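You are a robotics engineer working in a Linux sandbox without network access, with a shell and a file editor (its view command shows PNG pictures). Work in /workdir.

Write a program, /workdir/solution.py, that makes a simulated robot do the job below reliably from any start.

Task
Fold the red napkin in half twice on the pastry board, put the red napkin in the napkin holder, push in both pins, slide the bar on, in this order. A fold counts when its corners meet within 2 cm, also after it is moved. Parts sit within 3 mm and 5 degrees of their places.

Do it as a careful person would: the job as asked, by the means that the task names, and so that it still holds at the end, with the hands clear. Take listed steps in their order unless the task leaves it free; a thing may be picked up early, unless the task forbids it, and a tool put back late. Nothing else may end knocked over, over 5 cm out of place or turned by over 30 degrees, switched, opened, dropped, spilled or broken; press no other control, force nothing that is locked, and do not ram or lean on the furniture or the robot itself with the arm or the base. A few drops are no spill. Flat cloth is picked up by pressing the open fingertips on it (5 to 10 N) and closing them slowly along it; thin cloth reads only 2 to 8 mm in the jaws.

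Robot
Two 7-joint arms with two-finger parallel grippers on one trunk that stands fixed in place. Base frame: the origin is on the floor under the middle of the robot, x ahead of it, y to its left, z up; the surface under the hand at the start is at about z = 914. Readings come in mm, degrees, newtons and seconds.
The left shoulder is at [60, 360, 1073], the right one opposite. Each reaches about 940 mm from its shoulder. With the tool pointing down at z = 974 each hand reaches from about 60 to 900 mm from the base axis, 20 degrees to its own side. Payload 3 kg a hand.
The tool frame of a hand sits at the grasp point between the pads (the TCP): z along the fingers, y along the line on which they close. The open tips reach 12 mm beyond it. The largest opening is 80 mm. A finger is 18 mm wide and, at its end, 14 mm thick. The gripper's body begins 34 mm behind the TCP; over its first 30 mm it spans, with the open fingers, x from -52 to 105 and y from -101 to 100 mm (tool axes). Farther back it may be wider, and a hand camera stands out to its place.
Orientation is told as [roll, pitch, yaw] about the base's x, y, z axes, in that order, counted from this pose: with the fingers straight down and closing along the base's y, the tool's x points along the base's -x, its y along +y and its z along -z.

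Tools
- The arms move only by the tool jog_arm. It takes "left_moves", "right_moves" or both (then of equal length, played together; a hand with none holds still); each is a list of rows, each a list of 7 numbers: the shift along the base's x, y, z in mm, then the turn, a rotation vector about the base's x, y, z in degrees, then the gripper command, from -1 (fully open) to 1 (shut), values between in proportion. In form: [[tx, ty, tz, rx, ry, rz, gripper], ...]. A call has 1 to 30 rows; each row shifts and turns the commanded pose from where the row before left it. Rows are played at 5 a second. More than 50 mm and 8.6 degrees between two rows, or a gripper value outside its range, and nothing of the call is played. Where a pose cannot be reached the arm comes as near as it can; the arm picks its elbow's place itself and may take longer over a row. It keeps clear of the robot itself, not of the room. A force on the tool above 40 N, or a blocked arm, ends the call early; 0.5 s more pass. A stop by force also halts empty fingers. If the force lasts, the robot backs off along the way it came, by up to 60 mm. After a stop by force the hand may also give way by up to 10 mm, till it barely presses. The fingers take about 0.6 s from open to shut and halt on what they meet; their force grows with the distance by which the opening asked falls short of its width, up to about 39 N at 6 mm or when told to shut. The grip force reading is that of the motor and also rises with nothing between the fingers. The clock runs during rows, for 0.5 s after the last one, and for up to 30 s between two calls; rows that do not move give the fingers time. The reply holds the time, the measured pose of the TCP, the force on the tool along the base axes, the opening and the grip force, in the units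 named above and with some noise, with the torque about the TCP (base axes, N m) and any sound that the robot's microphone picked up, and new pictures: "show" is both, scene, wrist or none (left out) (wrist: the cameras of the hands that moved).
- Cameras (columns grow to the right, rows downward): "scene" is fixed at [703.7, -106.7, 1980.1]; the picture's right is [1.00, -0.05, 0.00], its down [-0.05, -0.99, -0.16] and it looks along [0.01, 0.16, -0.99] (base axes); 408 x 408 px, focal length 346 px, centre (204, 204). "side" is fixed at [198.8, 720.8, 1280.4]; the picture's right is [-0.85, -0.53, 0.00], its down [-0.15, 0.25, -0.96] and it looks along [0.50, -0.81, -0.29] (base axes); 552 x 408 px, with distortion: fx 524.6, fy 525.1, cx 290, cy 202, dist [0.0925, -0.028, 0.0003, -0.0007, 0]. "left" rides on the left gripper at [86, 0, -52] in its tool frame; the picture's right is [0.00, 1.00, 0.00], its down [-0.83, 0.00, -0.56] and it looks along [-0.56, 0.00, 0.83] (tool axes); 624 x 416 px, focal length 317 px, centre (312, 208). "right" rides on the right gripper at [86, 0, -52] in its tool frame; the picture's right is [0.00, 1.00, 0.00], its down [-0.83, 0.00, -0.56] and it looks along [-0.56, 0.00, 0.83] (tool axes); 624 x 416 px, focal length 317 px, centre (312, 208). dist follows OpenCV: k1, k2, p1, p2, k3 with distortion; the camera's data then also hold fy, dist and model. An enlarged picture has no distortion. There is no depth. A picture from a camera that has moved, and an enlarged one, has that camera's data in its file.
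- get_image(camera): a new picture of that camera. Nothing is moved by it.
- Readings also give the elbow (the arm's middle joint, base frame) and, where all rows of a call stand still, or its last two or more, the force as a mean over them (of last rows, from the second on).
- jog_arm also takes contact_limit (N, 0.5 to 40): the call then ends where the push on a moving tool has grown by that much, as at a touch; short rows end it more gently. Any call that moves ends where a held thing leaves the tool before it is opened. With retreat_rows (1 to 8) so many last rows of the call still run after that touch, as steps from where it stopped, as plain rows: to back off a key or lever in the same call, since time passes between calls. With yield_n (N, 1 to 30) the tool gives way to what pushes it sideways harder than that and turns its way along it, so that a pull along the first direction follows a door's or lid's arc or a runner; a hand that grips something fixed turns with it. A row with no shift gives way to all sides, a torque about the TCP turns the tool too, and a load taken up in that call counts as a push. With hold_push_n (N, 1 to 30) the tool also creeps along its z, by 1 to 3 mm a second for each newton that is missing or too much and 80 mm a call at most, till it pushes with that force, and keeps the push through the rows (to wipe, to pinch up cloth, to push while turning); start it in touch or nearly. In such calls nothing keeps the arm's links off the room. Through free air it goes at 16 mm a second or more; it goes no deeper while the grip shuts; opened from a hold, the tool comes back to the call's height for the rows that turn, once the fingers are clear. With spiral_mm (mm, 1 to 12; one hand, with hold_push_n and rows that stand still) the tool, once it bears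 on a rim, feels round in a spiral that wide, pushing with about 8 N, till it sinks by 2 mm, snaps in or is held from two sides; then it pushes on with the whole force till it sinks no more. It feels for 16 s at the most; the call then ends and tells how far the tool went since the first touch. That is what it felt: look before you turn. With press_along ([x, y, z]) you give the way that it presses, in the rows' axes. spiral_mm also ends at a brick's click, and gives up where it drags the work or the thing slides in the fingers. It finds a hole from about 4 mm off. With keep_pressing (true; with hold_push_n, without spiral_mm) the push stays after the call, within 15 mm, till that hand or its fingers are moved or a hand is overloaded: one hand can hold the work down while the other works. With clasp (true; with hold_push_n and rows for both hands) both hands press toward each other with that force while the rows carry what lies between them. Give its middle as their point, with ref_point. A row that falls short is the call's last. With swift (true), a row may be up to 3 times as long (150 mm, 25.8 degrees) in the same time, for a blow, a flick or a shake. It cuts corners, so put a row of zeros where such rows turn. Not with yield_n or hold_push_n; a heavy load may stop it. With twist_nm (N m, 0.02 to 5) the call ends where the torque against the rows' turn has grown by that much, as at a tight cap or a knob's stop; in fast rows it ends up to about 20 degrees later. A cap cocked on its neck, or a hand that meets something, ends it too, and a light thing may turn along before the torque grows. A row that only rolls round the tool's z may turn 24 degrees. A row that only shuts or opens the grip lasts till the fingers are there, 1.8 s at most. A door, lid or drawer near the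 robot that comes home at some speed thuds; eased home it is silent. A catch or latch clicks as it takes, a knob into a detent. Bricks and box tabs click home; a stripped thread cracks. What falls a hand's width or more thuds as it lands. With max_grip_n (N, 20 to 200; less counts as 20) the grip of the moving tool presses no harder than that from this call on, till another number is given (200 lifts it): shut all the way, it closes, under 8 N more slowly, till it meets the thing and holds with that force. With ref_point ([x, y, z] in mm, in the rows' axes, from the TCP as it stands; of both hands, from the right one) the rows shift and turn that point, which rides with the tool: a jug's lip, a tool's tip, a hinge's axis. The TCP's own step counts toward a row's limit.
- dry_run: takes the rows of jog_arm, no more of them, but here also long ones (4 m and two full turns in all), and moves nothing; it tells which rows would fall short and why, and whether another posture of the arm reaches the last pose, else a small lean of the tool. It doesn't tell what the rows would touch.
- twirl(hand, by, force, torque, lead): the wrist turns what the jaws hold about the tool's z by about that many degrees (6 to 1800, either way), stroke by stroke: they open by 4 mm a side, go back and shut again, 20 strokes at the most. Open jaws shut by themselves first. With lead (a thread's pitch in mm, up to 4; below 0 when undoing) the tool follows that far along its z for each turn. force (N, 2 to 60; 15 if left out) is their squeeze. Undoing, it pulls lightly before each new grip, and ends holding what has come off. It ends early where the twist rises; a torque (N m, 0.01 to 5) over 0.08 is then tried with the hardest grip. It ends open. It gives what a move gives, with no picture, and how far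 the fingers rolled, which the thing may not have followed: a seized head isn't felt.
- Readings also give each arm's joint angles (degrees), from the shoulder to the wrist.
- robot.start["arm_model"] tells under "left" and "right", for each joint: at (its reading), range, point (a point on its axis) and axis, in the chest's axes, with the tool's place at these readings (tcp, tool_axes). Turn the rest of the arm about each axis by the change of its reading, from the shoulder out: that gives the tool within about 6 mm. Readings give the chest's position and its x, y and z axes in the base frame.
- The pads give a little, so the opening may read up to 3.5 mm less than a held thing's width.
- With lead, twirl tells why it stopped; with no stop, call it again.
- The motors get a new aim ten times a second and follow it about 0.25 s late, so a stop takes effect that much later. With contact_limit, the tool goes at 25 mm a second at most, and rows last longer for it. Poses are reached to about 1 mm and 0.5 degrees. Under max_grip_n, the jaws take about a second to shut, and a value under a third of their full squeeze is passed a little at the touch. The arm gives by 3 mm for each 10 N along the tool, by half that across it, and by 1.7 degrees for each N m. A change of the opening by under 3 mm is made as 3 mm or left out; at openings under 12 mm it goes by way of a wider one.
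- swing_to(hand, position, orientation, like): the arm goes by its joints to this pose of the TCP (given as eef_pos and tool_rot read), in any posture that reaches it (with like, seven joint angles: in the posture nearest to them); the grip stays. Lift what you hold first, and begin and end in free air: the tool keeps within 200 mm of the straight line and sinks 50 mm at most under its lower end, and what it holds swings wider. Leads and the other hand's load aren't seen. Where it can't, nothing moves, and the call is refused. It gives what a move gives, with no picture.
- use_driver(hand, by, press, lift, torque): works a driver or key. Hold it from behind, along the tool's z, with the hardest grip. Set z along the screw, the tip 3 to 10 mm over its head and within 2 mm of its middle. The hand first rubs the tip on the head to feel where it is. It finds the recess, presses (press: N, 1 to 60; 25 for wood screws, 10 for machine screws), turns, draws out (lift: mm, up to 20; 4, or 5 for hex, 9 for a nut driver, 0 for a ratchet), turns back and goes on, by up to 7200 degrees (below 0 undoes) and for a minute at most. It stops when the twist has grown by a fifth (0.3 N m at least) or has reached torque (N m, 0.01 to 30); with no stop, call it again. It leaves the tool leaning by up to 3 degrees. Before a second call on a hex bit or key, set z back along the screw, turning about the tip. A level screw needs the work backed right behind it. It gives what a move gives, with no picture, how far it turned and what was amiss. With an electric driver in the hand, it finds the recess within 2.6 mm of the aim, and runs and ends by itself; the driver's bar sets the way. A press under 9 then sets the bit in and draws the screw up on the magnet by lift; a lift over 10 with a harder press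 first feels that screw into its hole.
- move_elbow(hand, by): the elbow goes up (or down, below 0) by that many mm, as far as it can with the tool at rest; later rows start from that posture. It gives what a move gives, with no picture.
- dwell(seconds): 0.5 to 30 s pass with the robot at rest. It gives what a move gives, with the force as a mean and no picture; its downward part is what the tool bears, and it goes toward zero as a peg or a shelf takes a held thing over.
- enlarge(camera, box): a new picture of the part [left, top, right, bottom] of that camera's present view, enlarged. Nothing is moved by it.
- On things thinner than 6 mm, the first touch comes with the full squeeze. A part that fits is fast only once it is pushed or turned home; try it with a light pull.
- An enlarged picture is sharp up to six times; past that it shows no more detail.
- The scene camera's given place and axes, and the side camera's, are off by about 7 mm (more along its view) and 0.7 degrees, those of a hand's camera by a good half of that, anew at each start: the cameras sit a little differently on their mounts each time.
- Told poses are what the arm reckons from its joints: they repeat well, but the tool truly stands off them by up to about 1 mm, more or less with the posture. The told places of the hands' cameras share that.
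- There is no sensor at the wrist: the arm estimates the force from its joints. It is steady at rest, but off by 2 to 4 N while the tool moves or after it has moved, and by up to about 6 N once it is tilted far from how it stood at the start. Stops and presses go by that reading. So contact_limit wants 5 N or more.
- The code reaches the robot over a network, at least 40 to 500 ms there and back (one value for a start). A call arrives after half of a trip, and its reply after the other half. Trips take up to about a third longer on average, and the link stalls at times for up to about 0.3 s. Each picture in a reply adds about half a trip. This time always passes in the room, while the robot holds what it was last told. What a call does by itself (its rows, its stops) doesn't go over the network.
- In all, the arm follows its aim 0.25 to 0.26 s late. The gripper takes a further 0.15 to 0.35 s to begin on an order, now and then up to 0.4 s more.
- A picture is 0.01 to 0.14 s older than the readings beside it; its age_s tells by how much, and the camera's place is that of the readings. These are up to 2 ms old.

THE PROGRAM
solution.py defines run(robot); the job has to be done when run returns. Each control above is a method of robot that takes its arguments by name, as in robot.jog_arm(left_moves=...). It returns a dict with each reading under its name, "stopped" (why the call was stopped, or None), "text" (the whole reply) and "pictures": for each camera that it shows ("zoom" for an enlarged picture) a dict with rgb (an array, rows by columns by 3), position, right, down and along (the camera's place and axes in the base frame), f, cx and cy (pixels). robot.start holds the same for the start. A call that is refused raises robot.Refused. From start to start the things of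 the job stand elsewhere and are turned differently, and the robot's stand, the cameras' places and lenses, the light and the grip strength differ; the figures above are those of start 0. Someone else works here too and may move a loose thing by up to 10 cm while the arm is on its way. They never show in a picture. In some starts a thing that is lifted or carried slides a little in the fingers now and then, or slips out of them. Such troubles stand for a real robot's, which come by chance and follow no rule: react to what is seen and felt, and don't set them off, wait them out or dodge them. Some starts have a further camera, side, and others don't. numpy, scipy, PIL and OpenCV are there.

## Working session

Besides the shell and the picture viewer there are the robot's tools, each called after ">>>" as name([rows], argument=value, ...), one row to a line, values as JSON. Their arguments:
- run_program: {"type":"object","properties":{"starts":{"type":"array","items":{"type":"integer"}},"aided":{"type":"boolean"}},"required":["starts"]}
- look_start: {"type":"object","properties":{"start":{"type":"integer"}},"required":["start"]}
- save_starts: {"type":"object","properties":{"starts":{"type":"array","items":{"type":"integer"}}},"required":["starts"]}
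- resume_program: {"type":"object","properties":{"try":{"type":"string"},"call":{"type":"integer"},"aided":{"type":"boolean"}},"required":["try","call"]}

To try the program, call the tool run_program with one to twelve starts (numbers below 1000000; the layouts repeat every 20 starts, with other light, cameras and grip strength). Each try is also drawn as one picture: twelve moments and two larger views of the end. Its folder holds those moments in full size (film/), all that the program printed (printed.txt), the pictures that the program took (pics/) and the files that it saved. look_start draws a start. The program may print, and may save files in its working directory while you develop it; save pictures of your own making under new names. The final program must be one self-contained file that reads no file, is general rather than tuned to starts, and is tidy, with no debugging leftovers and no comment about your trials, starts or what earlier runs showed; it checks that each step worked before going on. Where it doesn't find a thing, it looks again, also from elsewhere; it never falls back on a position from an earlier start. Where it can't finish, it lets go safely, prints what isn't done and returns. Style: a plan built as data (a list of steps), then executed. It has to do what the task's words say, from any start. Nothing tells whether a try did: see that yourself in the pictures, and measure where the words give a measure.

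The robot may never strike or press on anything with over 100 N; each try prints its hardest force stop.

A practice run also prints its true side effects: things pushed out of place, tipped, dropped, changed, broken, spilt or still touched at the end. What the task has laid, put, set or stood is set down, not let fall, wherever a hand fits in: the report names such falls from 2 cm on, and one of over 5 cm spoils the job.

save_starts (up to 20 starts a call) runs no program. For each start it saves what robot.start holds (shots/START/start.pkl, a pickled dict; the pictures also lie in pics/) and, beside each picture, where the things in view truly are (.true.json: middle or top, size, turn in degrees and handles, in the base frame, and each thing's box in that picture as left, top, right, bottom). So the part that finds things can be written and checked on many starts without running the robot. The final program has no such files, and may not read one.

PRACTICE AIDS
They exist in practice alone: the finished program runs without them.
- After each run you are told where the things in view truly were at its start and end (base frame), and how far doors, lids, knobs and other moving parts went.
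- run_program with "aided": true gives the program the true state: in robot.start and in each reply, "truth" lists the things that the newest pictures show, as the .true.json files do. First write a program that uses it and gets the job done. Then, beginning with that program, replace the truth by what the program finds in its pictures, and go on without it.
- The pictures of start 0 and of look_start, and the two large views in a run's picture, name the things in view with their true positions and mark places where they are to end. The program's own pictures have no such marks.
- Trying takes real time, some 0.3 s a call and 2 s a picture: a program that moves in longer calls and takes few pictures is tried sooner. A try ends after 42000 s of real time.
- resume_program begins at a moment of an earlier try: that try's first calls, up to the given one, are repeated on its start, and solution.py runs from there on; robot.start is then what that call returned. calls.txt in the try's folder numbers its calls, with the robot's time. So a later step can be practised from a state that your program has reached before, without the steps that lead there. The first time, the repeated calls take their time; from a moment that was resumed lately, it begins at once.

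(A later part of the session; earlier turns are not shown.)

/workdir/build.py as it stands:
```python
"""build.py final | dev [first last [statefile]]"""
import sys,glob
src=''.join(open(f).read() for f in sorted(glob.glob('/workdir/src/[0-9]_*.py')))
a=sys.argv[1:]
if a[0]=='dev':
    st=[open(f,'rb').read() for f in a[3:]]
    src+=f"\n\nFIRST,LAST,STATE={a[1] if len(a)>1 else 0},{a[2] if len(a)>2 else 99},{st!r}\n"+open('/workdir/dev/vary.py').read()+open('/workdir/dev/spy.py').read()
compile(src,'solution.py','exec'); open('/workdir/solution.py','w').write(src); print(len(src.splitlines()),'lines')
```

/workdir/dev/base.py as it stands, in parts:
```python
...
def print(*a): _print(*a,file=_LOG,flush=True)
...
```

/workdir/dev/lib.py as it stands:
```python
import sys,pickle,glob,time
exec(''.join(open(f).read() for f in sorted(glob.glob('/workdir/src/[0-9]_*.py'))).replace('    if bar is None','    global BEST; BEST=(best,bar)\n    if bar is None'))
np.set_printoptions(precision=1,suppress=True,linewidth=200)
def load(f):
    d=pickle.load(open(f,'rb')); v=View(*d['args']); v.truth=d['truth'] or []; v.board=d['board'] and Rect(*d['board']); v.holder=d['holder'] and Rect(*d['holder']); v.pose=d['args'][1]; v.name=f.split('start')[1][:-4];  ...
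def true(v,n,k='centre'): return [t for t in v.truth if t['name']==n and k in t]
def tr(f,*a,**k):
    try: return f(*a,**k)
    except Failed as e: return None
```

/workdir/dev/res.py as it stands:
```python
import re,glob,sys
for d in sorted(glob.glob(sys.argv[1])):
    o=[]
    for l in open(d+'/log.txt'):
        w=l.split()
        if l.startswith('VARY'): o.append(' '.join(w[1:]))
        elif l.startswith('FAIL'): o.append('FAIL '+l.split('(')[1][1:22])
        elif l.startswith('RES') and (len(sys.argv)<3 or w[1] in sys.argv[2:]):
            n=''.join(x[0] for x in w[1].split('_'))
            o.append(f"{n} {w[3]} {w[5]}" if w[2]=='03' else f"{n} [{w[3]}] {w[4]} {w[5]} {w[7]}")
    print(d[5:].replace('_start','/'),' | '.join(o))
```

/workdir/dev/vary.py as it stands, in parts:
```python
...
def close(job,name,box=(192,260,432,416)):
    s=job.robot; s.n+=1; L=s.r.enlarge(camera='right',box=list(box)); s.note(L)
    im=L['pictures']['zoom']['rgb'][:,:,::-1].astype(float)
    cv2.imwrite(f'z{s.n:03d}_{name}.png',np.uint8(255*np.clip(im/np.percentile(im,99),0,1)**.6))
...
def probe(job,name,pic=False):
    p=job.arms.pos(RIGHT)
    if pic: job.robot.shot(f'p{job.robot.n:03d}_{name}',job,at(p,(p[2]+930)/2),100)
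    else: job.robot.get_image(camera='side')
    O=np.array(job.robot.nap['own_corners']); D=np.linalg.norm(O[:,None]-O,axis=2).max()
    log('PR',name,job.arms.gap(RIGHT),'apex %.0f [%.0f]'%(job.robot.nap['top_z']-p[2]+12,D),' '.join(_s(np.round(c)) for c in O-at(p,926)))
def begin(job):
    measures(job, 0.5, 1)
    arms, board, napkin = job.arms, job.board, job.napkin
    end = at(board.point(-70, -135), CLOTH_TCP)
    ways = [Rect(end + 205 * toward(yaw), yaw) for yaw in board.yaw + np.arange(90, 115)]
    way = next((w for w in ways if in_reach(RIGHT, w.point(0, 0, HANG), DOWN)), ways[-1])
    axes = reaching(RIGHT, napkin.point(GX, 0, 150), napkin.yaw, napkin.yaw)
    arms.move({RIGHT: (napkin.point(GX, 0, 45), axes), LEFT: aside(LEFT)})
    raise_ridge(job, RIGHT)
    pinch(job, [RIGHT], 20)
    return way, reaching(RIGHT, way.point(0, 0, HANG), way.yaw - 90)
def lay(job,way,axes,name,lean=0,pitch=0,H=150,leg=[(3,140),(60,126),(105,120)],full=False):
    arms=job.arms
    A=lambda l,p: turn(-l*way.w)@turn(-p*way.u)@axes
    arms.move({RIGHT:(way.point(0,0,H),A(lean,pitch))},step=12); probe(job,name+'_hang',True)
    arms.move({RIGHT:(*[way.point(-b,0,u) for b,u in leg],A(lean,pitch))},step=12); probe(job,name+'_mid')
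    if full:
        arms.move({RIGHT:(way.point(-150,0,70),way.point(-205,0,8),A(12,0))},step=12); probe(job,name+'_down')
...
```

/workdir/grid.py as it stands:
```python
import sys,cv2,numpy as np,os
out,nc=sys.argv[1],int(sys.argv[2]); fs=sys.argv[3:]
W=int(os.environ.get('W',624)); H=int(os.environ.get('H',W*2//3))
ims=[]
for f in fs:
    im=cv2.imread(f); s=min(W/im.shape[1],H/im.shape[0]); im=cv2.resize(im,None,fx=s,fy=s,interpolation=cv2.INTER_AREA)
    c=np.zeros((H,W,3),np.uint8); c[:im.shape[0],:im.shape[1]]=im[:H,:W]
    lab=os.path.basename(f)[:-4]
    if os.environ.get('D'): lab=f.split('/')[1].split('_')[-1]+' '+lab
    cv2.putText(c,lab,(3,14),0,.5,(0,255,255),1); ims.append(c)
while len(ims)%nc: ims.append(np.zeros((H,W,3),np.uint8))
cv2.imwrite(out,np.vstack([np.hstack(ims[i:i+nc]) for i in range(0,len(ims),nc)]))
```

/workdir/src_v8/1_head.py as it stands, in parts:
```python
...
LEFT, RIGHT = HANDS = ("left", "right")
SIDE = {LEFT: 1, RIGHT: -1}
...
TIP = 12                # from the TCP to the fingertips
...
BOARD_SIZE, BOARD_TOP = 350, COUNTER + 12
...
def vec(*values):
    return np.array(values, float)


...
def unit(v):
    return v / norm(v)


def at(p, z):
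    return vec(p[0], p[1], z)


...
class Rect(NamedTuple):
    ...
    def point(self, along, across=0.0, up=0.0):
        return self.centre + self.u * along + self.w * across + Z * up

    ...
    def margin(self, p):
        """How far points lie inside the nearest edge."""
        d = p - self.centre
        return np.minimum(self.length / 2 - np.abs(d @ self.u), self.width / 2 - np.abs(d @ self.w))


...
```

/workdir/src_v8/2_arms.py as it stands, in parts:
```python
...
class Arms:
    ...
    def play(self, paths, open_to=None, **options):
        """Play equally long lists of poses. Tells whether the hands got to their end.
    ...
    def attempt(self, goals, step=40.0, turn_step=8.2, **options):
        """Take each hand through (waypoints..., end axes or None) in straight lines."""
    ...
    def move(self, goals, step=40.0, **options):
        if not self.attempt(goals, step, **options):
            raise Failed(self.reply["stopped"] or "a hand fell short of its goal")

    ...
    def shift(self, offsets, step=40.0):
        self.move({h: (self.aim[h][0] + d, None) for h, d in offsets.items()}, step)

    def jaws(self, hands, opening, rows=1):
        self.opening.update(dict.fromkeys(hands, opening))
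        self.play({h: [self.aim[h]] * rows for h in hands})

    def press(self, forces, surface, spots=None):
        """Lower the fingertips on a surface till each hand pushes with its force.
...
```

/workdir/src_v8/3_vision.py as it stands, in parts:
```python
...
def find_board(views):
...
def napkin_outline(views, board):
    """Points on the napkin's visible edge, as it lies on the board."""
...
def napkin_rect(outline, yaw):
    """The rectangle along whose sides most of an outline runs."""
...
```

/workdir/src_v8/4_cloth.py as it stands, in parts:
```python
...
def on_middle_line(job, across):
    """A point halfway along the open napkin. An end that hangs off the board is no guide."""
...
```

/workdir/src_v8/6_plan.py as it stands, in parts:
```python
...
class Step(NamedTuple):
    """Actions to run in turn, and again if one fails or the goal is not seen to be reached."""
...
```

>>> resume_program(try="052_start105", call=35, aided=true)

```text
start 105: the program ran to its end; ended at 106 s after 27 calls; force stops 0; side effects: check napkin is still touched; picture: runs/060_start105/film.png
truly, at the start (base frame, mm): red napkin middle [722.0, 29.0, 928.0], its own corners [[573.0, 172.0, 927.0], [573.0, -108.0, 927.0], [869.0, -119.0, 927.0], [871.0, 175.0, 927.0]], 96% lying open; pastry board top [730.0, 24.0, 926.0], turned -93.0 degrees; napkin holder top [690.0, -300.0, 922.0], turned 0.0 degrees; weight bar middle [722.0, 313.0, 923.0], turned 5.0 degrees; brass pin middle [602.0, 401.0, 946.0], turned -60.0 degrees; brass pin middle [646.0, 426.0, 946.0], turned -60.0 degrees; bottle stopper middle [661.0, 253.0, 924.0], turned -174.0 degrees; pin block middle [624.0, 414.0, 924.0], turned 30.0 degrees; pastry board middle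 [730.0, 24.0, 920.0], turned -93.0 degrees; napkin holder middle [690.0, -300.0, 927.0], turned 0.0 degrees
truly, at the end (base frame, mm): red napkin middle [648.0, 86.0, 1008.0], its own corners [[702.0, 67.0, 928.0], [691.0, 61.0, 927.0], [710.0, 66.0, 932.0], [703.0, 86.0, 929.0]], 7% lying open; pastry board top [730.0, 24.0, 926.0], turned -93.0 degrees; napkin holder top [690.0, -300.0, 922.0], turned 0.0 degrees; weight bar middle [722.0, 313.0, 923.0], turned 5.0 degrees; brass pin middle [602.0, 401.0, 946.0], turned -60.0 degrees; brass pin middle [646.0, 426.0, 946.0], turned -60.0 degrees; pin block middle [624.0, 414.0, 924.0], turned 30.0 degrees; pastry board middle [730.0, 24.0, 920.0], turned -93.0 degrees; bottle stopper middle [661.0, 253.0, 924.0], turned -174.0 degrees; towel drawer middle [737.0, 172.0, 787.0], slid to 0.0 (shut 0.0, open 380.0); wrap drawer middle [740.0, 527.0, 789.0], slid to 0.0 (shut 0.0, open 380.0); napkin holder middle [690.0, -300.0, 927.0], turned 0.0 degrees; tea towel middle [960.0, 501.0, 917.0], its own corners [[793.0, 615.0, 915.0], [795.0, 611.0, 917.0], [802.0, 612.0, 918.0], [807.0, 612.0, 920.0]], 27% lying open
truly, parts that move: towel drawer slides from 0 (shut) to 380 (open) mm: 0 at the start, 0 to 0 on the way, 0 at the end; cutlery drawer slides from 0 (shut) to 380 (open) mm: 0 at the start, 0 to 0 on the way, 0 at the end; wrap drawer slides from 0 (shut) to 380 (open) mm: 0 at the start, 0 to 0 on the way, 0 at the end
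Done.
```

```bash
cd /workdir; d=$(ls -d runs/* | tail -1); grep -E "^PR|FAIL" $d/log.txt | cut -c1-200; D=1 W=390 python3 grid.py v/g.png 4 $d/s_p*.png
```

```text
PR a_hang 4.3 apex 13 [17] 54,2,10 52,-5,10 65,-1,15 59,10,12
PR a_mid 4.3 apex 14 [13] 72,35,1 67,34,1 75,27,1 71,39,1
PR b_hang 4.3 apex 15 [21] 58,5,11 54,-5,10 71,-7,17 62,12,14
PR b_mid 4.3 apex 14 [12] 72,40,1 67,40,1 75,32,1 71,44,1
PR c_hang 4.3 apex 17 [26] 56,16,13 56,6,12 64,18,20 61,31,18
PR c_mid 4.3 apex 17 [26] 81,28,1 77,26,1 92,6,1 82,26,2
PR d a hand fell short of its goal
```

View /workdir/v/g.png

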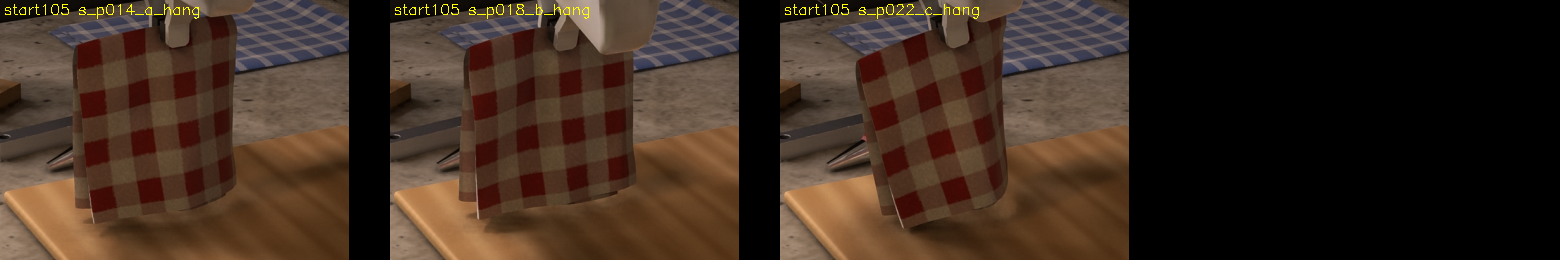

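```bash
cd /workdir && cp dev/vary60.py dev/vary.py && cat >> dev/vary.py <<'E'
B=(132,176,492,416)
GX=10
def regrip(job,lift=28,op=10):
    arms=job.arms; z=BOARD_TOP+TIP+2
    arms.move({RIGHT:(at(arms.aim[RIGHT][0],z+lift),None)},step=10); probe(job,'lifted',True); close(job,'lifted',B)
    arms.jaws([RIGHT],op); probe(job,'open',True); close(job,'open',B)
    arms.attempt({RIGHT:(at(arms.aim[RIGHT][0],z+8),None)},step=10); probe(job,'low',True); close(job,'low',B)
    arms.jaws([RIGHT],0); probe(job,'shut'); close(job,'shut',B)
def test(job):
    way,axes=begin(job); arms=job.arms
    regrip(job)
    arms.shift({RIGHT: 105 * Z}, step=12)
    lay(job,way,axes,'a',0,0,142,[(3,131),(60,118),(105,114)],True)
    arms.jaws([RIGHT], 50)
    arms.shift({RIGHT:50 * Z - 12 * way.u}, step=15); probe(job,'end',True)
TEST=[Step('p',[test],tries=1)]
E
python3 build.py dev 2 3 runs/052_start105/state_35.pkl
```

```text
1505 lines
```

>>> resume_program(try="052_start105", call=35, aided=true)

```text
start 105: the program ran to its end; ended at 106 s after 34 calls; force stops 0; side effects: none; picture: runs/061_start105/film.png
truly, at the start (base frame, mm): red napkin middle [722.0, 29.0, 928.0], its own corners [[573.0, 172.0, 927.0], [573.0, -108.0, 927.0], [869.0, -119.0, 927.0], [871.0, 175.0, 927.0]], 96% lying open; pastry board top [730.0, 24.0, 926.0], turned -93.0 degrees; napkin holder top [690.0, -300.0, 922.0], turned 0.0 degrees; weight bar middle [722.0, 313.0, 923.0], turned 5.0 degrees; brass pin middle [602.0, 401.0, 946.0], turned -60.0 degrees; brass pin middle [646.0, 426.0, 946.0], turned -60.0 degrees; bottle stopper middle [661.0, 253.0, 924.0], turned -174.0 degrees; pin block middle [624.0, 414.0, 924.0], turned 30.0 degrees; pastry board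 middle [730.0, 24.0, 920.0], turned -93.0 degrees; napkin holder middle [690.0, -300.0, 927.0], turned 0.0 degrees
truly, at the end (base frame, mm): red napkin middle [652.0, -53.0, 928.0], its own corners [[726.0, 14.0, 929.0], [728.0, 10.0, 928.0], [732.0, 9.0, 927.0], [724.0, 16.0, 929.0]], 27% lying open; pastry board top [730.0, 24.0, 926.0], turned -93.0 degrees; napkin holder top [690.0, -300.0, 922.0], turned 0.0 degrees; weight bar middle [722.0, 313.0, 923.0], turned 5.0 degrees; brass pin middle [602.0, 401.0, 946.0], turned -60.0 degrees; brass pin middle [646.0, 426.0, 946.0], turned -60.0 degrees; pastry board middle [730.0, 24.0, 920.0], turned -93.0 degrees; pin block middle [624.0, 414.0, 924.0], turned 30.0 degrees; bottle stopper middle [661.0, 253.0, 924.0], turned -174.0 degrees; napkin holder middle [690.0, -300.0, 927.0], turned 0.0 degrees; cutlery drawer middle [736.0, -255.0, 786.0], slid to 0.0 (shut 0.0, open 380.0); towel drawer middle [737.0, 172.0, 787.0], slid to 0.0 (shut 0.0, open 380.0); wrap drawer middle [740.0, 527.0, 789.0], slid to 0.0 (shut 0.0, open 380.0); tea towel middle [960.0, 501.0, 917.0], its own corners [[793.0, 615.0, 915.0], [795.0, 611.0, 917.0], [802.0, 612.0, 918.0], [807.0, 612.0, 920.0]], 27% lying open
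truly, parts that move: towel drawer slides from 0 (shut) to 380 (open) mm: 0 at the start, 0 to 0 on the way, 0 at the end; cutlery drawer slides from 0 (shut) to 380 (open) mm: 0 at the start, 0 to 0 on the way, 0 at the end; wrap drawer slides from 0 (shut) to 380 (open) mm: 0 at the start, 0 to 0 on the way, 0 at the end
Done.
```

```bash
cd /workdir; d=$(ls -d runs/* | tail -1); grep -E "^PR|FAIL" $d/log.txt | cut -c1-200; D=1 W=310 python3 grid.py v/g.png 5 $d/s_p*.png $d/z*.png
```

```text
PR lifted 4.5 apex 18 [253] 71,123,1 58,-127,1 60,-130,1 73,122,1
PR open 9.1 apex 2 [254] 71,123,1 58,-127,1 60,-131,1 73,122,1
PR low 9.1 apex 21 [255] 71,124,1 58,-128,1 60,-131,1 73,123,1
PR shut 3.2 apex 22 [235] 70,116,1 66,-118,1 68,-119,1 72,115,1
PR a_hang 3.2 apex 17 [18] 56,12,9 60,6,11 70,2,14 60,14,10
PR a_mid 3.2 apex 17 [13] 73,33,1 73,28,1 77,25,1 71,37,1
PR a_down 3.4 apex 21 [12] 73,120,3 75,117,2 79,115,1 70,122,3
PR end 50.1 apex -45 [11] 74,133,3 76,129,2 80,128,1 72,135,3
```

View /workdir/v/g.png

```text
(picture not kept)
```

```bash
cd /workdir && for r in 025 026 027 028 029 030 031; do d=$(ls -d runs/${r}_* | head -1); echo "== $d $(ls -d runs/${r}_* | wc -l)"; sed -n '/^SHOTS=/,/practice harness/p' $d/solution.py | grep -vE "^(SHOTS|PROBE|TRACE|_held|def check_held|$|# ===)|shot\(|_held\(|log\('HELD" | cut -c1-150 | head -16; python3 dev/res.py "runs/${r}_*" fold_again | cut -c1-100 | head -8; done; echo; python3 dev/res.py 'runs/03[2349]*' fold_again | awk '{printf "%s %s %s; ",$1,$2,$3}' | fold -w 200
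```

```text
== runs/025_start29 1
def VARY(key): pass
def tests(job):
    arms,n=job.arms,job.napkin
    h=RIGHT
    for k,(along,across,op,F,rows) in enumerate([(0,50,80,8,15),(-75,50,40,8,15),(75,50,40,18,1),(-100,-25,40,3,1),(50,-25,80,8,1),(-25,-25,64,14,15)]
        arms.opening[h]=op
        arms.move({h:(n.point(along,across,45),tool(n.yaw+90)),LEFT:aside(LEFT)})
        arms.press({h:F},BOARD_TOP+2)
        if rows>1: arms.play({h:[arms.aim[h]]*rows},open_to=0.01)
        arms.jaws([h],0,rows=2); g=arms.gap(h)
        arms.shift({h:10*Z},step=10)
        log('RES',op,F,rows,g,arms.gap(h))
        arms.shift({h:-10*Z},step=10)
        arms.jaws([h],op,rows=2)
        arms.shift({h:30*Z})
TEST=[Step('x',[tests],tries=1)]
025/29 FAIL a hand fell short of 
== runs/026_start20 12
def VARY(key):
    global TRAIL,RELEASE,CV
    k=[0,1,3,6,7,9,11,13,14,15,17,19].index(key)
    TRAIL,RELEASE=[(25,18),(25,40),(15,40),(15,18)][k%4]; CV=k%3
    log('VARY',TRAIL,RELEASE,CV)
def carry_napkin(job):
    arms, napkin, holder = job.arms, job.napkin, job.holder
    opening, inset, F, roll, yaw = [(48,16,8,2.5,0),(74,29,11,2.5,0),(40,12,9,0,90)][CV]
    spot = napkin.point(0, inset - napkin.width / 2)
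    arms.opening[RIGHT] = opening
    arms.move({RIGHT: (at(spot, CLOTH_TCP + 60), tool(napkin.yaw+yaw, roll, napkin.yaw - 90 if 0 else napkin.yaw+90))})
    arms.press({RIGHT: F}, BOARD_TOP+(4 if yaw else 0))
    arms.jaws([RIGHT], 0, rows=4)
    arms.move({RIGHT: (arms.aim[RIGHT][0] + 42 * Z - 10 * napkin.w, None)}, step=12)
    end = holder.point(0, (inset if yaw else inset + opening / 2) - napkin.width / 2)
    arms.move({RIGHT: (at(end + 110 * holder.w, CLOTH_TCP + 40),
026/20 25 18 0 | fa -4,2,0 -83,-98,-20
026/21 25 40 1 | fa -4,2,0 -14,-103,-4
026/23 15 40 2 | fa -3,2,0 -76,-109,-3
026/26 15 18 0 | fa -2,2,0 -31,-95,-4
026/27 25 18 1 | fa [96] 7,-10,-5 -37,-89,-3 10,-14,-5
026/29 25 40 2 | fa -4,3,0 -76,-110,0 | FAIL the napkin does not l | fa -4,3,0 -76,-110,0 | FAIL the
026/31 15 40 0 | fa -6,12,-1 59,-160,-3 | FAIL the napkin does not l | fa -6,12,-1 59,-160,-3 | FAIL
026/33 15 18 1 | fa [96] 8,-14,-4 -22,-93,-1 13,-19,-3
== runs/027_start23 1
def VARY(key): pass
BITE=45
def measures(*a,**k): return True
TEST=[Step('x',[fold_again,survey],tries=1)]
027/23 fa [36] 14,-24,-1 10,-21,2 18,-31,0
== runs/028_start23 1
def VARY(key): pass
def corners(job):
    job.robot.get_image(camera='scene'); return np.array(job.robot.nap['own_corners'],float)
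def trial(job,col,F,O,inset,lean=0,hand=LEFT):
    arms=job.arms; C=corners(job); a,b=(C[0]+C[3])/2,(C[1]+C[2])/2
    way=Rect(at((a+b)/2,CLOTH_TCP),heading(a-b)-90)
    axes=tool(way.yaw,lean); spot=way.point(-inset,col*24.8)-at(TIP*axes[:,2],0)
    arms.opening[hand]=O
    arms.move({hand:(spot+40*Z,axes),OTHER[hand]:aside(OTHER[hand])})
    arms.press({hand:F},BOARD_TOP+2)
    arms.jaws([hand],0,rows=2); g=arms.gap(hand)
    z=arms.aim[hand][0][2]
    arms.move({hand:(at(spot,CLOTH_TCP+16),None)},step=8)
    log('TRIAL',col,F,O,inset,lean,'gap',g,arms.gap(hand))
    arms.move({hand:(at(spot,CLOTH_TCP),None)},step=8)
    arms.jaws([hand],O+6)
028/23 FAIL a hand fell short of 
== runs/029_start23 1
def VARY(key): pass
def corners(job):
    job.robot.get_image(camera='scene'); return np.array(job.robot.nap['own_corners'],float)
def trial(job,col,F,O,inset,lean=0,hand=LEFT):
    arms=job.arms; C=corners(job); a,b=(C[0]+C[3])/2,(C[1]+C[2])/2
    way=Rect(at((a+b)/2,CLOTH_TCP),heading(a-b)-90)
    axes=tool(way.yaw,lean); spot=way.point(-inset,col*24.8)-at(TIP*axes[:,2],0)
    arms.opening[hand]=O
    arms.move({hand:(spot+40*Z,axes),OTHER[hand]:aside(OTHER[hand])})
    arms.press({hand:F},BOARD_TOP+2)
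    arms.jaws([hand],0,rows=2); g=arms.gap(hand)
    z=arms.aim[hand][0][2]
    arms.move({hand:(at(spot,CLOTH_TCP+16),None)},step=8)
    log('TRIAL',col,F,O,inset,lean,'gap',g,arms.gap(hand))
    arms.move({hand:(at(spot,CLOTH_TCP),None)},step=8)
    arms.jaws([hand],O+6)
029/23 
== runs/030_start23 1
def VARY(key): pass
def corners(job):
    job.robot.get_image(camera='scene'); return np.array(job.robot.nap['own_corners'],float)
def short(job,tag,hand):
    C=np.array(job.robot.nap['own_corners'],float)
    log('TRIAL',tag,'gap',job.arms.gap(hand),'lower',round(norm(C[0]-C[1])),'top',round(norm(C[2]-C[3])))
def trial(job,col,F,O,O2,inset,lean=0,rows=15,hand=LEFT):
    arms=job.arms; C=corners(job); a,b=(C[0]+C[3])/2,(C[1]+C[2])/2
    log('TRIAL',col,F,O,O2,inset,lean,rows)
    way=Rect(at((a+b)/2,CLOTH_TCP),heading(a-b)-90)
    axes=tool(way.yaw,lean); spot=way.point(-inset,col*24.8)-at(TIP*axes[:,2],0)
    arms.opening[hand]=O
    arms.move({hand:(spot+40*Z,axes),OTHER[hand]:aside(OTHER[hand])})
    z=arms.press({hand:F},BOARD_TOP+2)[hand]
    arms.play({hand:[arms.aim[hand]]*rows},open_to=O2); short(job,'gathered',hand)
    arms.move({hand:(at(spot,z+5),None)},step=4)
030/23 
== runs/031_start23 1
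def VARY(key): pass
def test(job,hand=RIGHT):
    arms=job.arms; n=job.napkin
    way=Rect(at(n.centre,CLOTH_TCP),n.yaw+90)
    arms.opening[hand]=80
    arms.move({hand:(way.point(0,0,40),tool(n.yaw)),OTHER[hand]:aside(OTHER[hand])})
    z=arms.press({hand:9},BOARD_TOP+2)[hand]
    arms.play({hand:[arms.aim[hand]]*15},open_to=28); snap(job,hand,75,10)
    arms.move({hand:(at(way.centre,z+9),None)},step=6)
    arms.jaws([hand],0)
    arms.move({hand:(way.point(0,0,70),None)},step=12); snap(job,hand)
    arms.move({hand:(way.point(0,0,142),tool(n.yaw,12,way.yaw))},step=12); snap(job,hand,100,70)
    for back,up in LAY:
        arms.move({hand:(way.point(-back,0,up),None)},step=12); snap(job,hand,110,up/2)
    arms.jaws([hand],50); snap(job,hand,110,0)
    arms.shift({hand:50*Z-12*way.u},step=15)
031/23 

032/20 0 |; 032/21 1 |; 032/23 2 |; 032/26 0 |; 032/27 1 |; 032/29 2 |; 032/31 0 |; 032/33 1 |; 032/34 2 |; 032/35 0 |; 032/37 1 |; 032/39 2 |; 033/20 0 shallow; 033/21 1 steep; 033/23 2 shallow; 033/
26 0 steep; 033/27 1 shallow; 033/29 2 steep; 033/31 0 shallow; 033/33 1 steep; 033/34 2 shallow; 033/35 0 steep; 033/37 1 shallow; 033/39 2 steep; 034/20 0 0; 034/21 1 -6; 034/23 2 0; 034/26 0 -6; 03
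4/27 1 0; 034/29 2 -6; 034/31 0 0; 034/33 1 -6; 034/34 2 0; 034/35 0 -6; 034/37 1 0; 034/39 2 -6; 039/40 fa [14]; 039/41 fa [8]; 039/42 fa [29]; 039/44 fa [6]; 039/45 fa [5]; 039/46 fa [16]; 039/48 fa
 [11]; 039/50 fa [10]; 039/52 fa [17]; 039/54 fa [11]; 039/56 fa [21]; 039/66 fa [7]; 
```

```bash
cd /workdir && for r in 025_start29 028_start23 029_start23 030_start23; do echo "== $r"; grep -hE "^(TRIAL|RES [0-9])" runs/$r/log.txt | cut -c1-90 | tr '\n' ';' | fold -w 220; echo; done; for r in 032 033 034; do d=$(ls -d runs/${r}_* | head -1); echo "== $d"; sed -n '/^def VARY/,/log(/p' $d/solution.py | tail -n +4 | cut -c1-260; python3 dev/res.py "runs/${r}_*" fold_again | sed 's/ | fa / /; s/ | FAIL.*//' | awk '{printf "%s; ",$0}' | sed -E 's/ -?[0-9]+,-?[0-9]+,-?[0-9]+//g' | fold -w 220; echo; done; sed -n '/^def gather/,/^$/p' runs/039_start40/solution.py
```

```text
== 025_start29
RES 80 8 15 3.1 3.1;RES 40 8 15 1.8 1.8;
== 028_start23

== 029_start23
TRIAL 0 25 40 20 0 gap 4.8 1.8;TRIAL 3 16 40 20 0 gap 3.6 1.8;TRIAL -3 7 40 20 0 gap 2.2 2.2;TRIAL 0 16 60 20 0 gap 4.4 2.4;TRIAL 3 10 40 0 10 gap 3.2 3.2;
== 030_start23
TRIAL 0 9 80 28 22 0 15;TRIAL gathered gap 27.4 lower 237 top 235;TRIAL lifted gap 3.0 lower 219 top 214;TRIAL 0 18 80 28 22 0 15;TRIAL gathered gap 27.6 lower 162 top 159;TRIAL lifted gap 2.8 lower 142 top 130;
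== runs/032_start20
    log('VARY',CV)
032/20 0; 032/21 1; 032/23 2 [58]; 032/26 0; 032/27 1 [27]; 032/29 2 [30]; 032/31 0 [14]; 032/33 1 [72]; 032/34 2; 032/35 0 [43]; 032/37 1 [23]; 032/39 2 [45]; 
== runs/033_start20
    if k%2: SHALLOW_LAY=STEEP_LAY
    log('VARY',CV,'steep' if k%2 else 'shallow')
033/20 0 shallow [13]; 033/21 1 steep [44]; 033/23 2 shallow [15]; 033/26 0 steep [19]; 033/27 1 shallow [61]; 033/29 2 steep [15]; 033/31 0 shallow [13]; 033/33 1 steep [20]; 033/34 2 shallow [13]; 033/35 0 steep [39]; 
033/37 1 shallow [19]; 033/39 2 steep [16]; 
== runs/034_start20
    SECOND_LAY[0]=([0,-6][k%2],SECOND_LAY[0][1])
    log('VARY',CV,SECOND_LAY[0][0])
034/20 0 0 [42]; 034/21 1 -6 [7]; 034/23 2 0 [8]; 034/26 0 -6 [58]; 034/27 1 0 [11]; 034/29 2 -6 [11]; 034/31 0 0 [7]; 034/33 1 -6 [19]; 034/34 2 0 [11]; 034/35 0 -6 [14]; 034/37 1 0 [20]; 034/39 2 -6 [10]; 
def gather(job, hands):
    """Draw all layers under the open fingertips up into a ridge, then grip that by its sides."""
    arms = job.arms
    touch = arms.press(dict.fromkeys(hands, 9), BOARD_TOP + 1)
    arms.play({h: [arms.aim[h]] * 15 for h in hands}, open_to=28)
    arms.move({h: (at(arms.aim[h][0], touch[h] + 9), None) for h in hands}, step=6)
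    arms.jaws(hands, 0)
```

```bash
cd /workdir && cp dev/vary60.py dev/vary.py && sed -i 's/^    raise_ridge(job, RIGHT)$//; s/^    pinch(job, \[RIGHT\], 20)$//' dev/vary.py && cat >> dev/vary.py <<'E'
B=(132,176,492,416)
GX=5
def test(job):
    way,axes=begin(job); arms=job.arms
    arms.press({RIGHT: 9}, BOARD_TOP + 1)
    arms.play({RIGHT: [arms.aim[RIGHT]] * 16}, open_to=20); probe(job,'20',True); close(job,'20',B)
    arms.play({RIGHT: [arms.aim[RIGHT]] * 5}, open_to=4)
    arms.jaws([RIGHT],0); probe(job,'shut',True); close(job,'shut',B)
    arms.shift({RIGHT: 20 * Z}, step=12); probe(job,'up'); close(job,'up',B)
    arms.shift({RIGHT: 85 * Z}, step=12)
    lay(job,way,axes,'a',0,0,138,[(3,126),(60,113),(105,109)],True)
    arms.jaws([RIGHT], 50)
    arms.shift({RIGHT:50 * Z - 12 * way.u}, step=15); probe(job,'end',True)
TEST=[Step('p',[test],tries=1)]
E
python3 build.py dev 2 3 runs/052_start105/state_35.pkl
```

```text
1503 lines
```

>>> resume_program(try="052_start105", call=35, aided=true)

```text
start 105: the program ran to its end; ended at 97 s after 27 calls; force stops 0; side effects: none; picture: runs/062_start105/film.png
truly, at the start (base frame, mm): red napkin middle [722.0, 29.0, 928.0], its own corners [[573.0, 172.0, 927.0], [573.0, -108.0, 927.0], [869.0, -119.0, 927.0], [871.0, 175.0, 927.0]], 96% lying open; pastry board top [730.0, 24.0, 926.0], turned -93.0 degrees; napkin holder top [690.0, -300.0, 922.0], turned 0.0 degrees; weight bar middle [722.0, 313.0, 923.0], turned 5.0 degrees; brass pin middle [602.0, 401.0, 946.0], turned -60.0 degrees; brass pin middle [646.0, 426.0, 946.0], turned -60.0 degrees; bottle stopper middle [661.0, 253.0, 924.0], turned -174.0 degrees; pin block middle [624.0, 414.0, 924.0], turned 30.0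 degrees; pastry board middle [730.0, 24.0, 920.0], turned -93.0 degrees; napkin holder middle [690.0, -300.0, 927.0], turned 0.0 degrees
truly, at the end (base frame, mm): red napkin middle [651.0, -57.0, 930.0], its own corners [[729.0, 11.0, 927.0], [719.0, 14.0, 927.0], [740.0, -14.0, 927.0], [727.0, 6.0, 929.0]], 27% lying open; pastry board top [728.0, 21.0, 926.0], turned -92.0 degrees; napkin holder top [690.0, -300.0, 922.0], turned 0.0 degrees; weight bar middle [722.0, 313.0, 923.0], turned 5.0 degrees; brass pin middle [602.0, 401.0, 946.0], turned -60.0 degrees; brass pin middle [646.0, 426.0, 946.0], turned -60.0 degrees; pastry board middle [728.0, 21.0, 920.0], turned -92.0 degrees; pin block middle [624.0, 414.0, 924.0], turned 30.0 degrees; bottle stopper middle [661.0, 253.0, 924.0], turned -174.0 degrees; napkin holder middle [690.0, -300.0, 927.0], turned 0.0 degrees; cutlery drawer middle [736.0, -255.0, 786.0], slid to 0.0 (shut 0.0, open 380.0); towel drawer middle [737.0, 172.0, 787.0], slid to 0.0 (shut 0.0, open 380.0); wrap drawer middle [740.0, 527.0, 789.0], slid to 0.0 (shut 0.0, open 380.0); tea towel middle [960.0, 501.0, 917.0], its own corners [[793.0, 615.0, 915.0], [795.0, 611.0, 917.0], [802.0, 612.0, 918.0], [807.0, 612.0, 920.0]], 27% lying open
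truly, parts that move: towel drawer slides from 0 (shut) to 380 (open) mm: 0 at the start, 0 to 0 on the way, 0 at the end; cutlery drawer slides from 0 (shut) to 380 (open) mm: 0 at the start, 0 to 0 on the way, 0 at the end; wrap drawer slides from 0 (shut) to 380 (open) mm: 0 at the start, 0 to 0 on the way, 0 at the end
Done.
```

```bash
cd /workdir; d=$(ls -d runs/* | tail -1); grep -E "^PR|FAIL|^  #" $d/log.txt | cut -c1-140 | tail -n +4; D=1 W=350 python3 grid.py v/g.png 4 $d/s_p*.png $d/z*.png
```

```text
  #6 t=65.2/11 | r 683.1,33.5,939.4 r0,0,-3 F-2,-1.2,9.6 g80.0  
  #7 t=72.6/100 | r 683.4,33.6,939.5 r0,-0,-3 F1,-0.8,9.1 g19.4  
PR 20 19.4 apex 38 [244] 76,121,1 60,-120,1 63,-123,1 77,114,1
  #10 t=76.4/42 | r 683.2,34.3,940 r0,-0,-2 F1.7,-1.4,2.8 g3.5  stopped in row 5 (right hand): the held thing left the tool; the commanded p
  #11 t=77.7/17 | r 683.2,34.3,940.2 r0,-0,-2 F1.7,-1.4,1.7 g2.5  
PR shut 2.5 apex 36 [236] 80,113,1 61,-120,1 62,-122,1 82,107,1
  #14 t=79.9/21 | r 683.1,34.1,959.9 r0,-0,-2 F0.4,-0.4,-0.2 g2.5  
PR up 2.5 apex 32 [228] 80,109,1 62,-116,1 62,-118,1 82,102,1
  #17 t=83.4/38 | r 683.7,33.8,1044.9 r0,-0,-2 F0,-1.1,-0.3 g2.5  
  #18 t=85.7/25 | r 663.1,96.5,1074.3 r-0,-0,-3 F2,-3.5,0.9 g2.5  
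PR a_hang 2.5 apex 29 [41] 68,20,14 64,12,10 72,-20,23 64,18,19
  #20 t=89.2/38 | r 656.9,-8.4,1045.8 r-0,-0,-3 F0.2,-0.1,-0.1 g2.5  
PR a_mid 2.5 apex 28 [42] 74,42,1 64,42,1 80,3,1 70,39,3
  #22 t=93.0/47 | r 652.4,-108.1,945.6 r12,-0,-3 F0.6,-0.7,2.2 g2.6  
PR a_down 2.6 apex 28 [36] 79,121,1 69,124,1 90,95,1 74,117,3
  #24 t=95.1/25 | r 652,-107.3,945.9 r12,-0,-3 F1.4,1.6,3 g49.7  
  #25 t=96.8/14 | r 651.5,-119.5,994.9 r12,-0,-3 F1.1,-0.2,-0.3 g50.3  
PR end 50.3 apex -32 [35] 78,130,1 68,134,1 88,106,1 76,126,3
```

View /workdir/v/g.png

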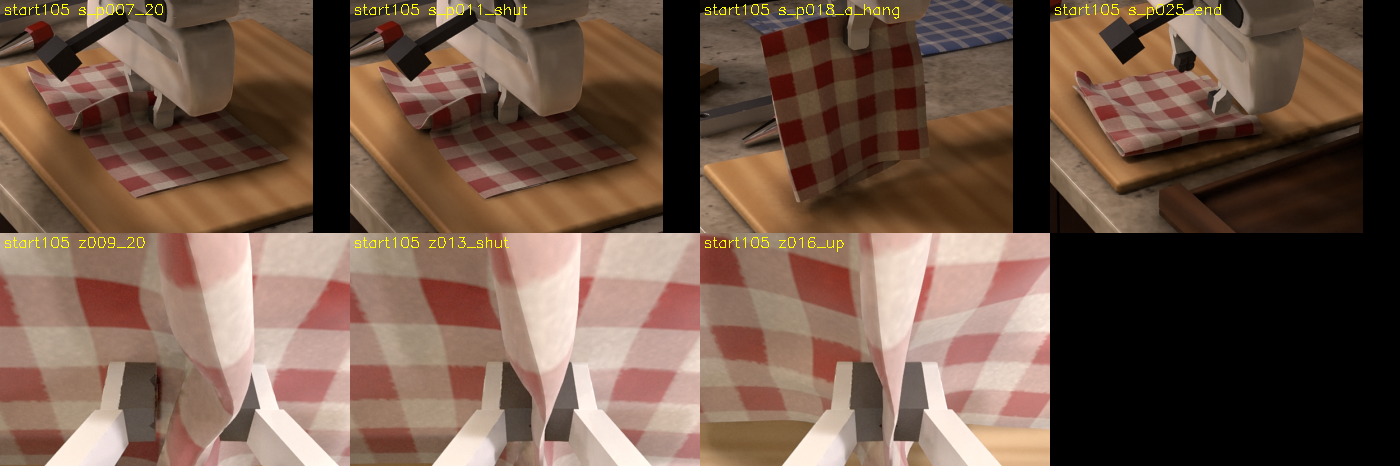

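```bash
cd /workdir && cat > dev/e14.py <<'E'
exec(open('/workdir/dev/lib.py').read())
class J: pass
def pooled(job):
    napkin=job.napkin
    along, across = ((job.outline - napkin.centre) @ np.c_[napkin.u, napkin.w]).T
    ends = (np.abs(along) > 120) & (np.abs(across) < 125) & (job.board.margin(job.outline) > 4)
    each=[np.median(along[ends&(e*along>0)])-e*148 for e in (-1,1) if (ends&(e*along>0)).sum()>60]
    return napkin._replace(centre=napkin.point(np.mean(each))),len(each)
E=[]
for d in sorted(glob.glob('runs/039*')+glob.glob('runs/041*')+glob.glob('runs/052*')+glob.glob('runs/05[789]*')):
    fs=sorted(glob.glob(d+'/v*.pkl'))[8:10]
    if len(fs)<2: continue
    vs=[load(f) for f in fs]; j=J(); j.board=find_board(vs[:2]); j.outline=napkin_outline(vs[:2],j.board); j.napkin=napkin_rect(j.outline,j.board.yaw)
    C=np.array(true(vs[0],'red napkin','own_corners')[0]['own_corners'],float)
    w=unit(at(C[3]-C[2],0)); u=vec(w[1],-w[0],0); o=[]
    for h in HANDS: o.append(148+(on_middle_line(j,(j.napkin.width/2-45)*SIDE[h])-C[2])@u)
    m,k=pooled(j)
    for h in HANDS: o.append(148+(m.point(0,(j.napkin.width/2-45)*SIDE[h])-C[2])@u)
    E.append(o)
    if np.abs(o[2:]).max()>2.2 or k==0: print(d[5:],np.array(o),k)
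print(len(E),np.nanmean(E,0),np.nanstd(E,0),np.nanmin(E,0),np.nanmax(E,0))
E
python3 dev/e14.py 2>&1 | tail -30
```

```text
Traceback (most recent call last):
  File "/workdir/dev/e14.py", line 13, in <module>
    vs=[load(f) for f in fs]; j=J(); j.board=find_board(vs[:2]); j.outline=napkin_outline(vs[:2],j.board); j.napkin=napkin_rect(j.outline,j.board.yaw)
                                             ~~~~~~~~~~^^^^^^^^
  File "<string>", line 448, in find_board
Failed: the pastry board is not in full view
```

```bash
cd /workdir && sed -i "s/glob.glob('runs\/039\*')+//; s/    vs=\[load(f) for f in fs\]; j=J(); j.board=find_board(vs\[:2\]);/    vs=[load(f) for f in fs]; j=J(); j.board=tr(find_board,vs[:2])\n    if j.board is None: print('no board',fs); continue\n   /" dev/e14.py && python3 dev/e14.py 2>&1 | tail -30
```

```text
041_start42 [ 0.2 -3.8  1.9 -2.2] 1
no board ['runs/041_start46/v014_measures_l.pkl', 'runs/041_start46/v015_measures_r.pkl']
041_start62 [-2.3 -2.6 -0.4 -2.7] 1
no board ['runs/052_start106/v014_measures_l.pkl', 'runs/052_start106/v015_measures_r.pkl']
052_start112 [-4.7 -0.3 -3.7 -3.2] 1
052_start116 [-2.  -1.7 12.7 10.6] 2
052_start122 [-3.8 -1.5 -2.3 -4.1] 1
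no board ['runs/057_start106/v014_measures_l.pkl', 'runs/057_start106/v015_measures_r.pkl']
no board ['runs/057_start26/v014_measures_l.pkl', 'runs/057_start26/v015_measures_r.pkl']
no board ['runs/058_start106/v014_survey_l.pkl', 'runs/058_start106/v015_survey_r.pkl']
no board ['runs/058_start26/v014_survey_l.pkl', 'runs/058_start26/v015_survey_r.pkl']
058_start27 [-4.9 -0.4 -2.6 -1.8] 1
no board ['runs/058_start46/v014_survey_l.pkl', 'runs/058_start46/v015_survey_r.pkl']
058_start54 [ 1.8 -0.3  2.3  1.4] 1
no board ['runs/058_start6/v014_survey_l.pkl', 'runs/058_start6/v015_survey_r.pkl']
no board ['runs/059_start106/v014_survey_l.pkl', 'runs/059_start106/v015_survey_r.pkl']
no board ['runs/059_start26/v014_survey_l.pkl', 'runs/059_start26/v015_survey_r.pkl']
no board ['runs/059_start46/v014_survey_l.pkl', 'runs/059_start46/v015_survey_r.pkl']
no board ['runs/059_start6/v014_survey_l.pkl', 'runs/059_start6/v015_survey_r.pkl']
no board ['runs/059_start66/v014_survey_l.pkl', 'runs/059_start66/v015_survey_r.pkl']
47 [-1.6 -0.4  0.  -0.3] [1.6 1.2 2.3 2. ] [-5.7 -3.8 -3.7 -4.1] [ 1.8  1.5 12.7 10.6]
```

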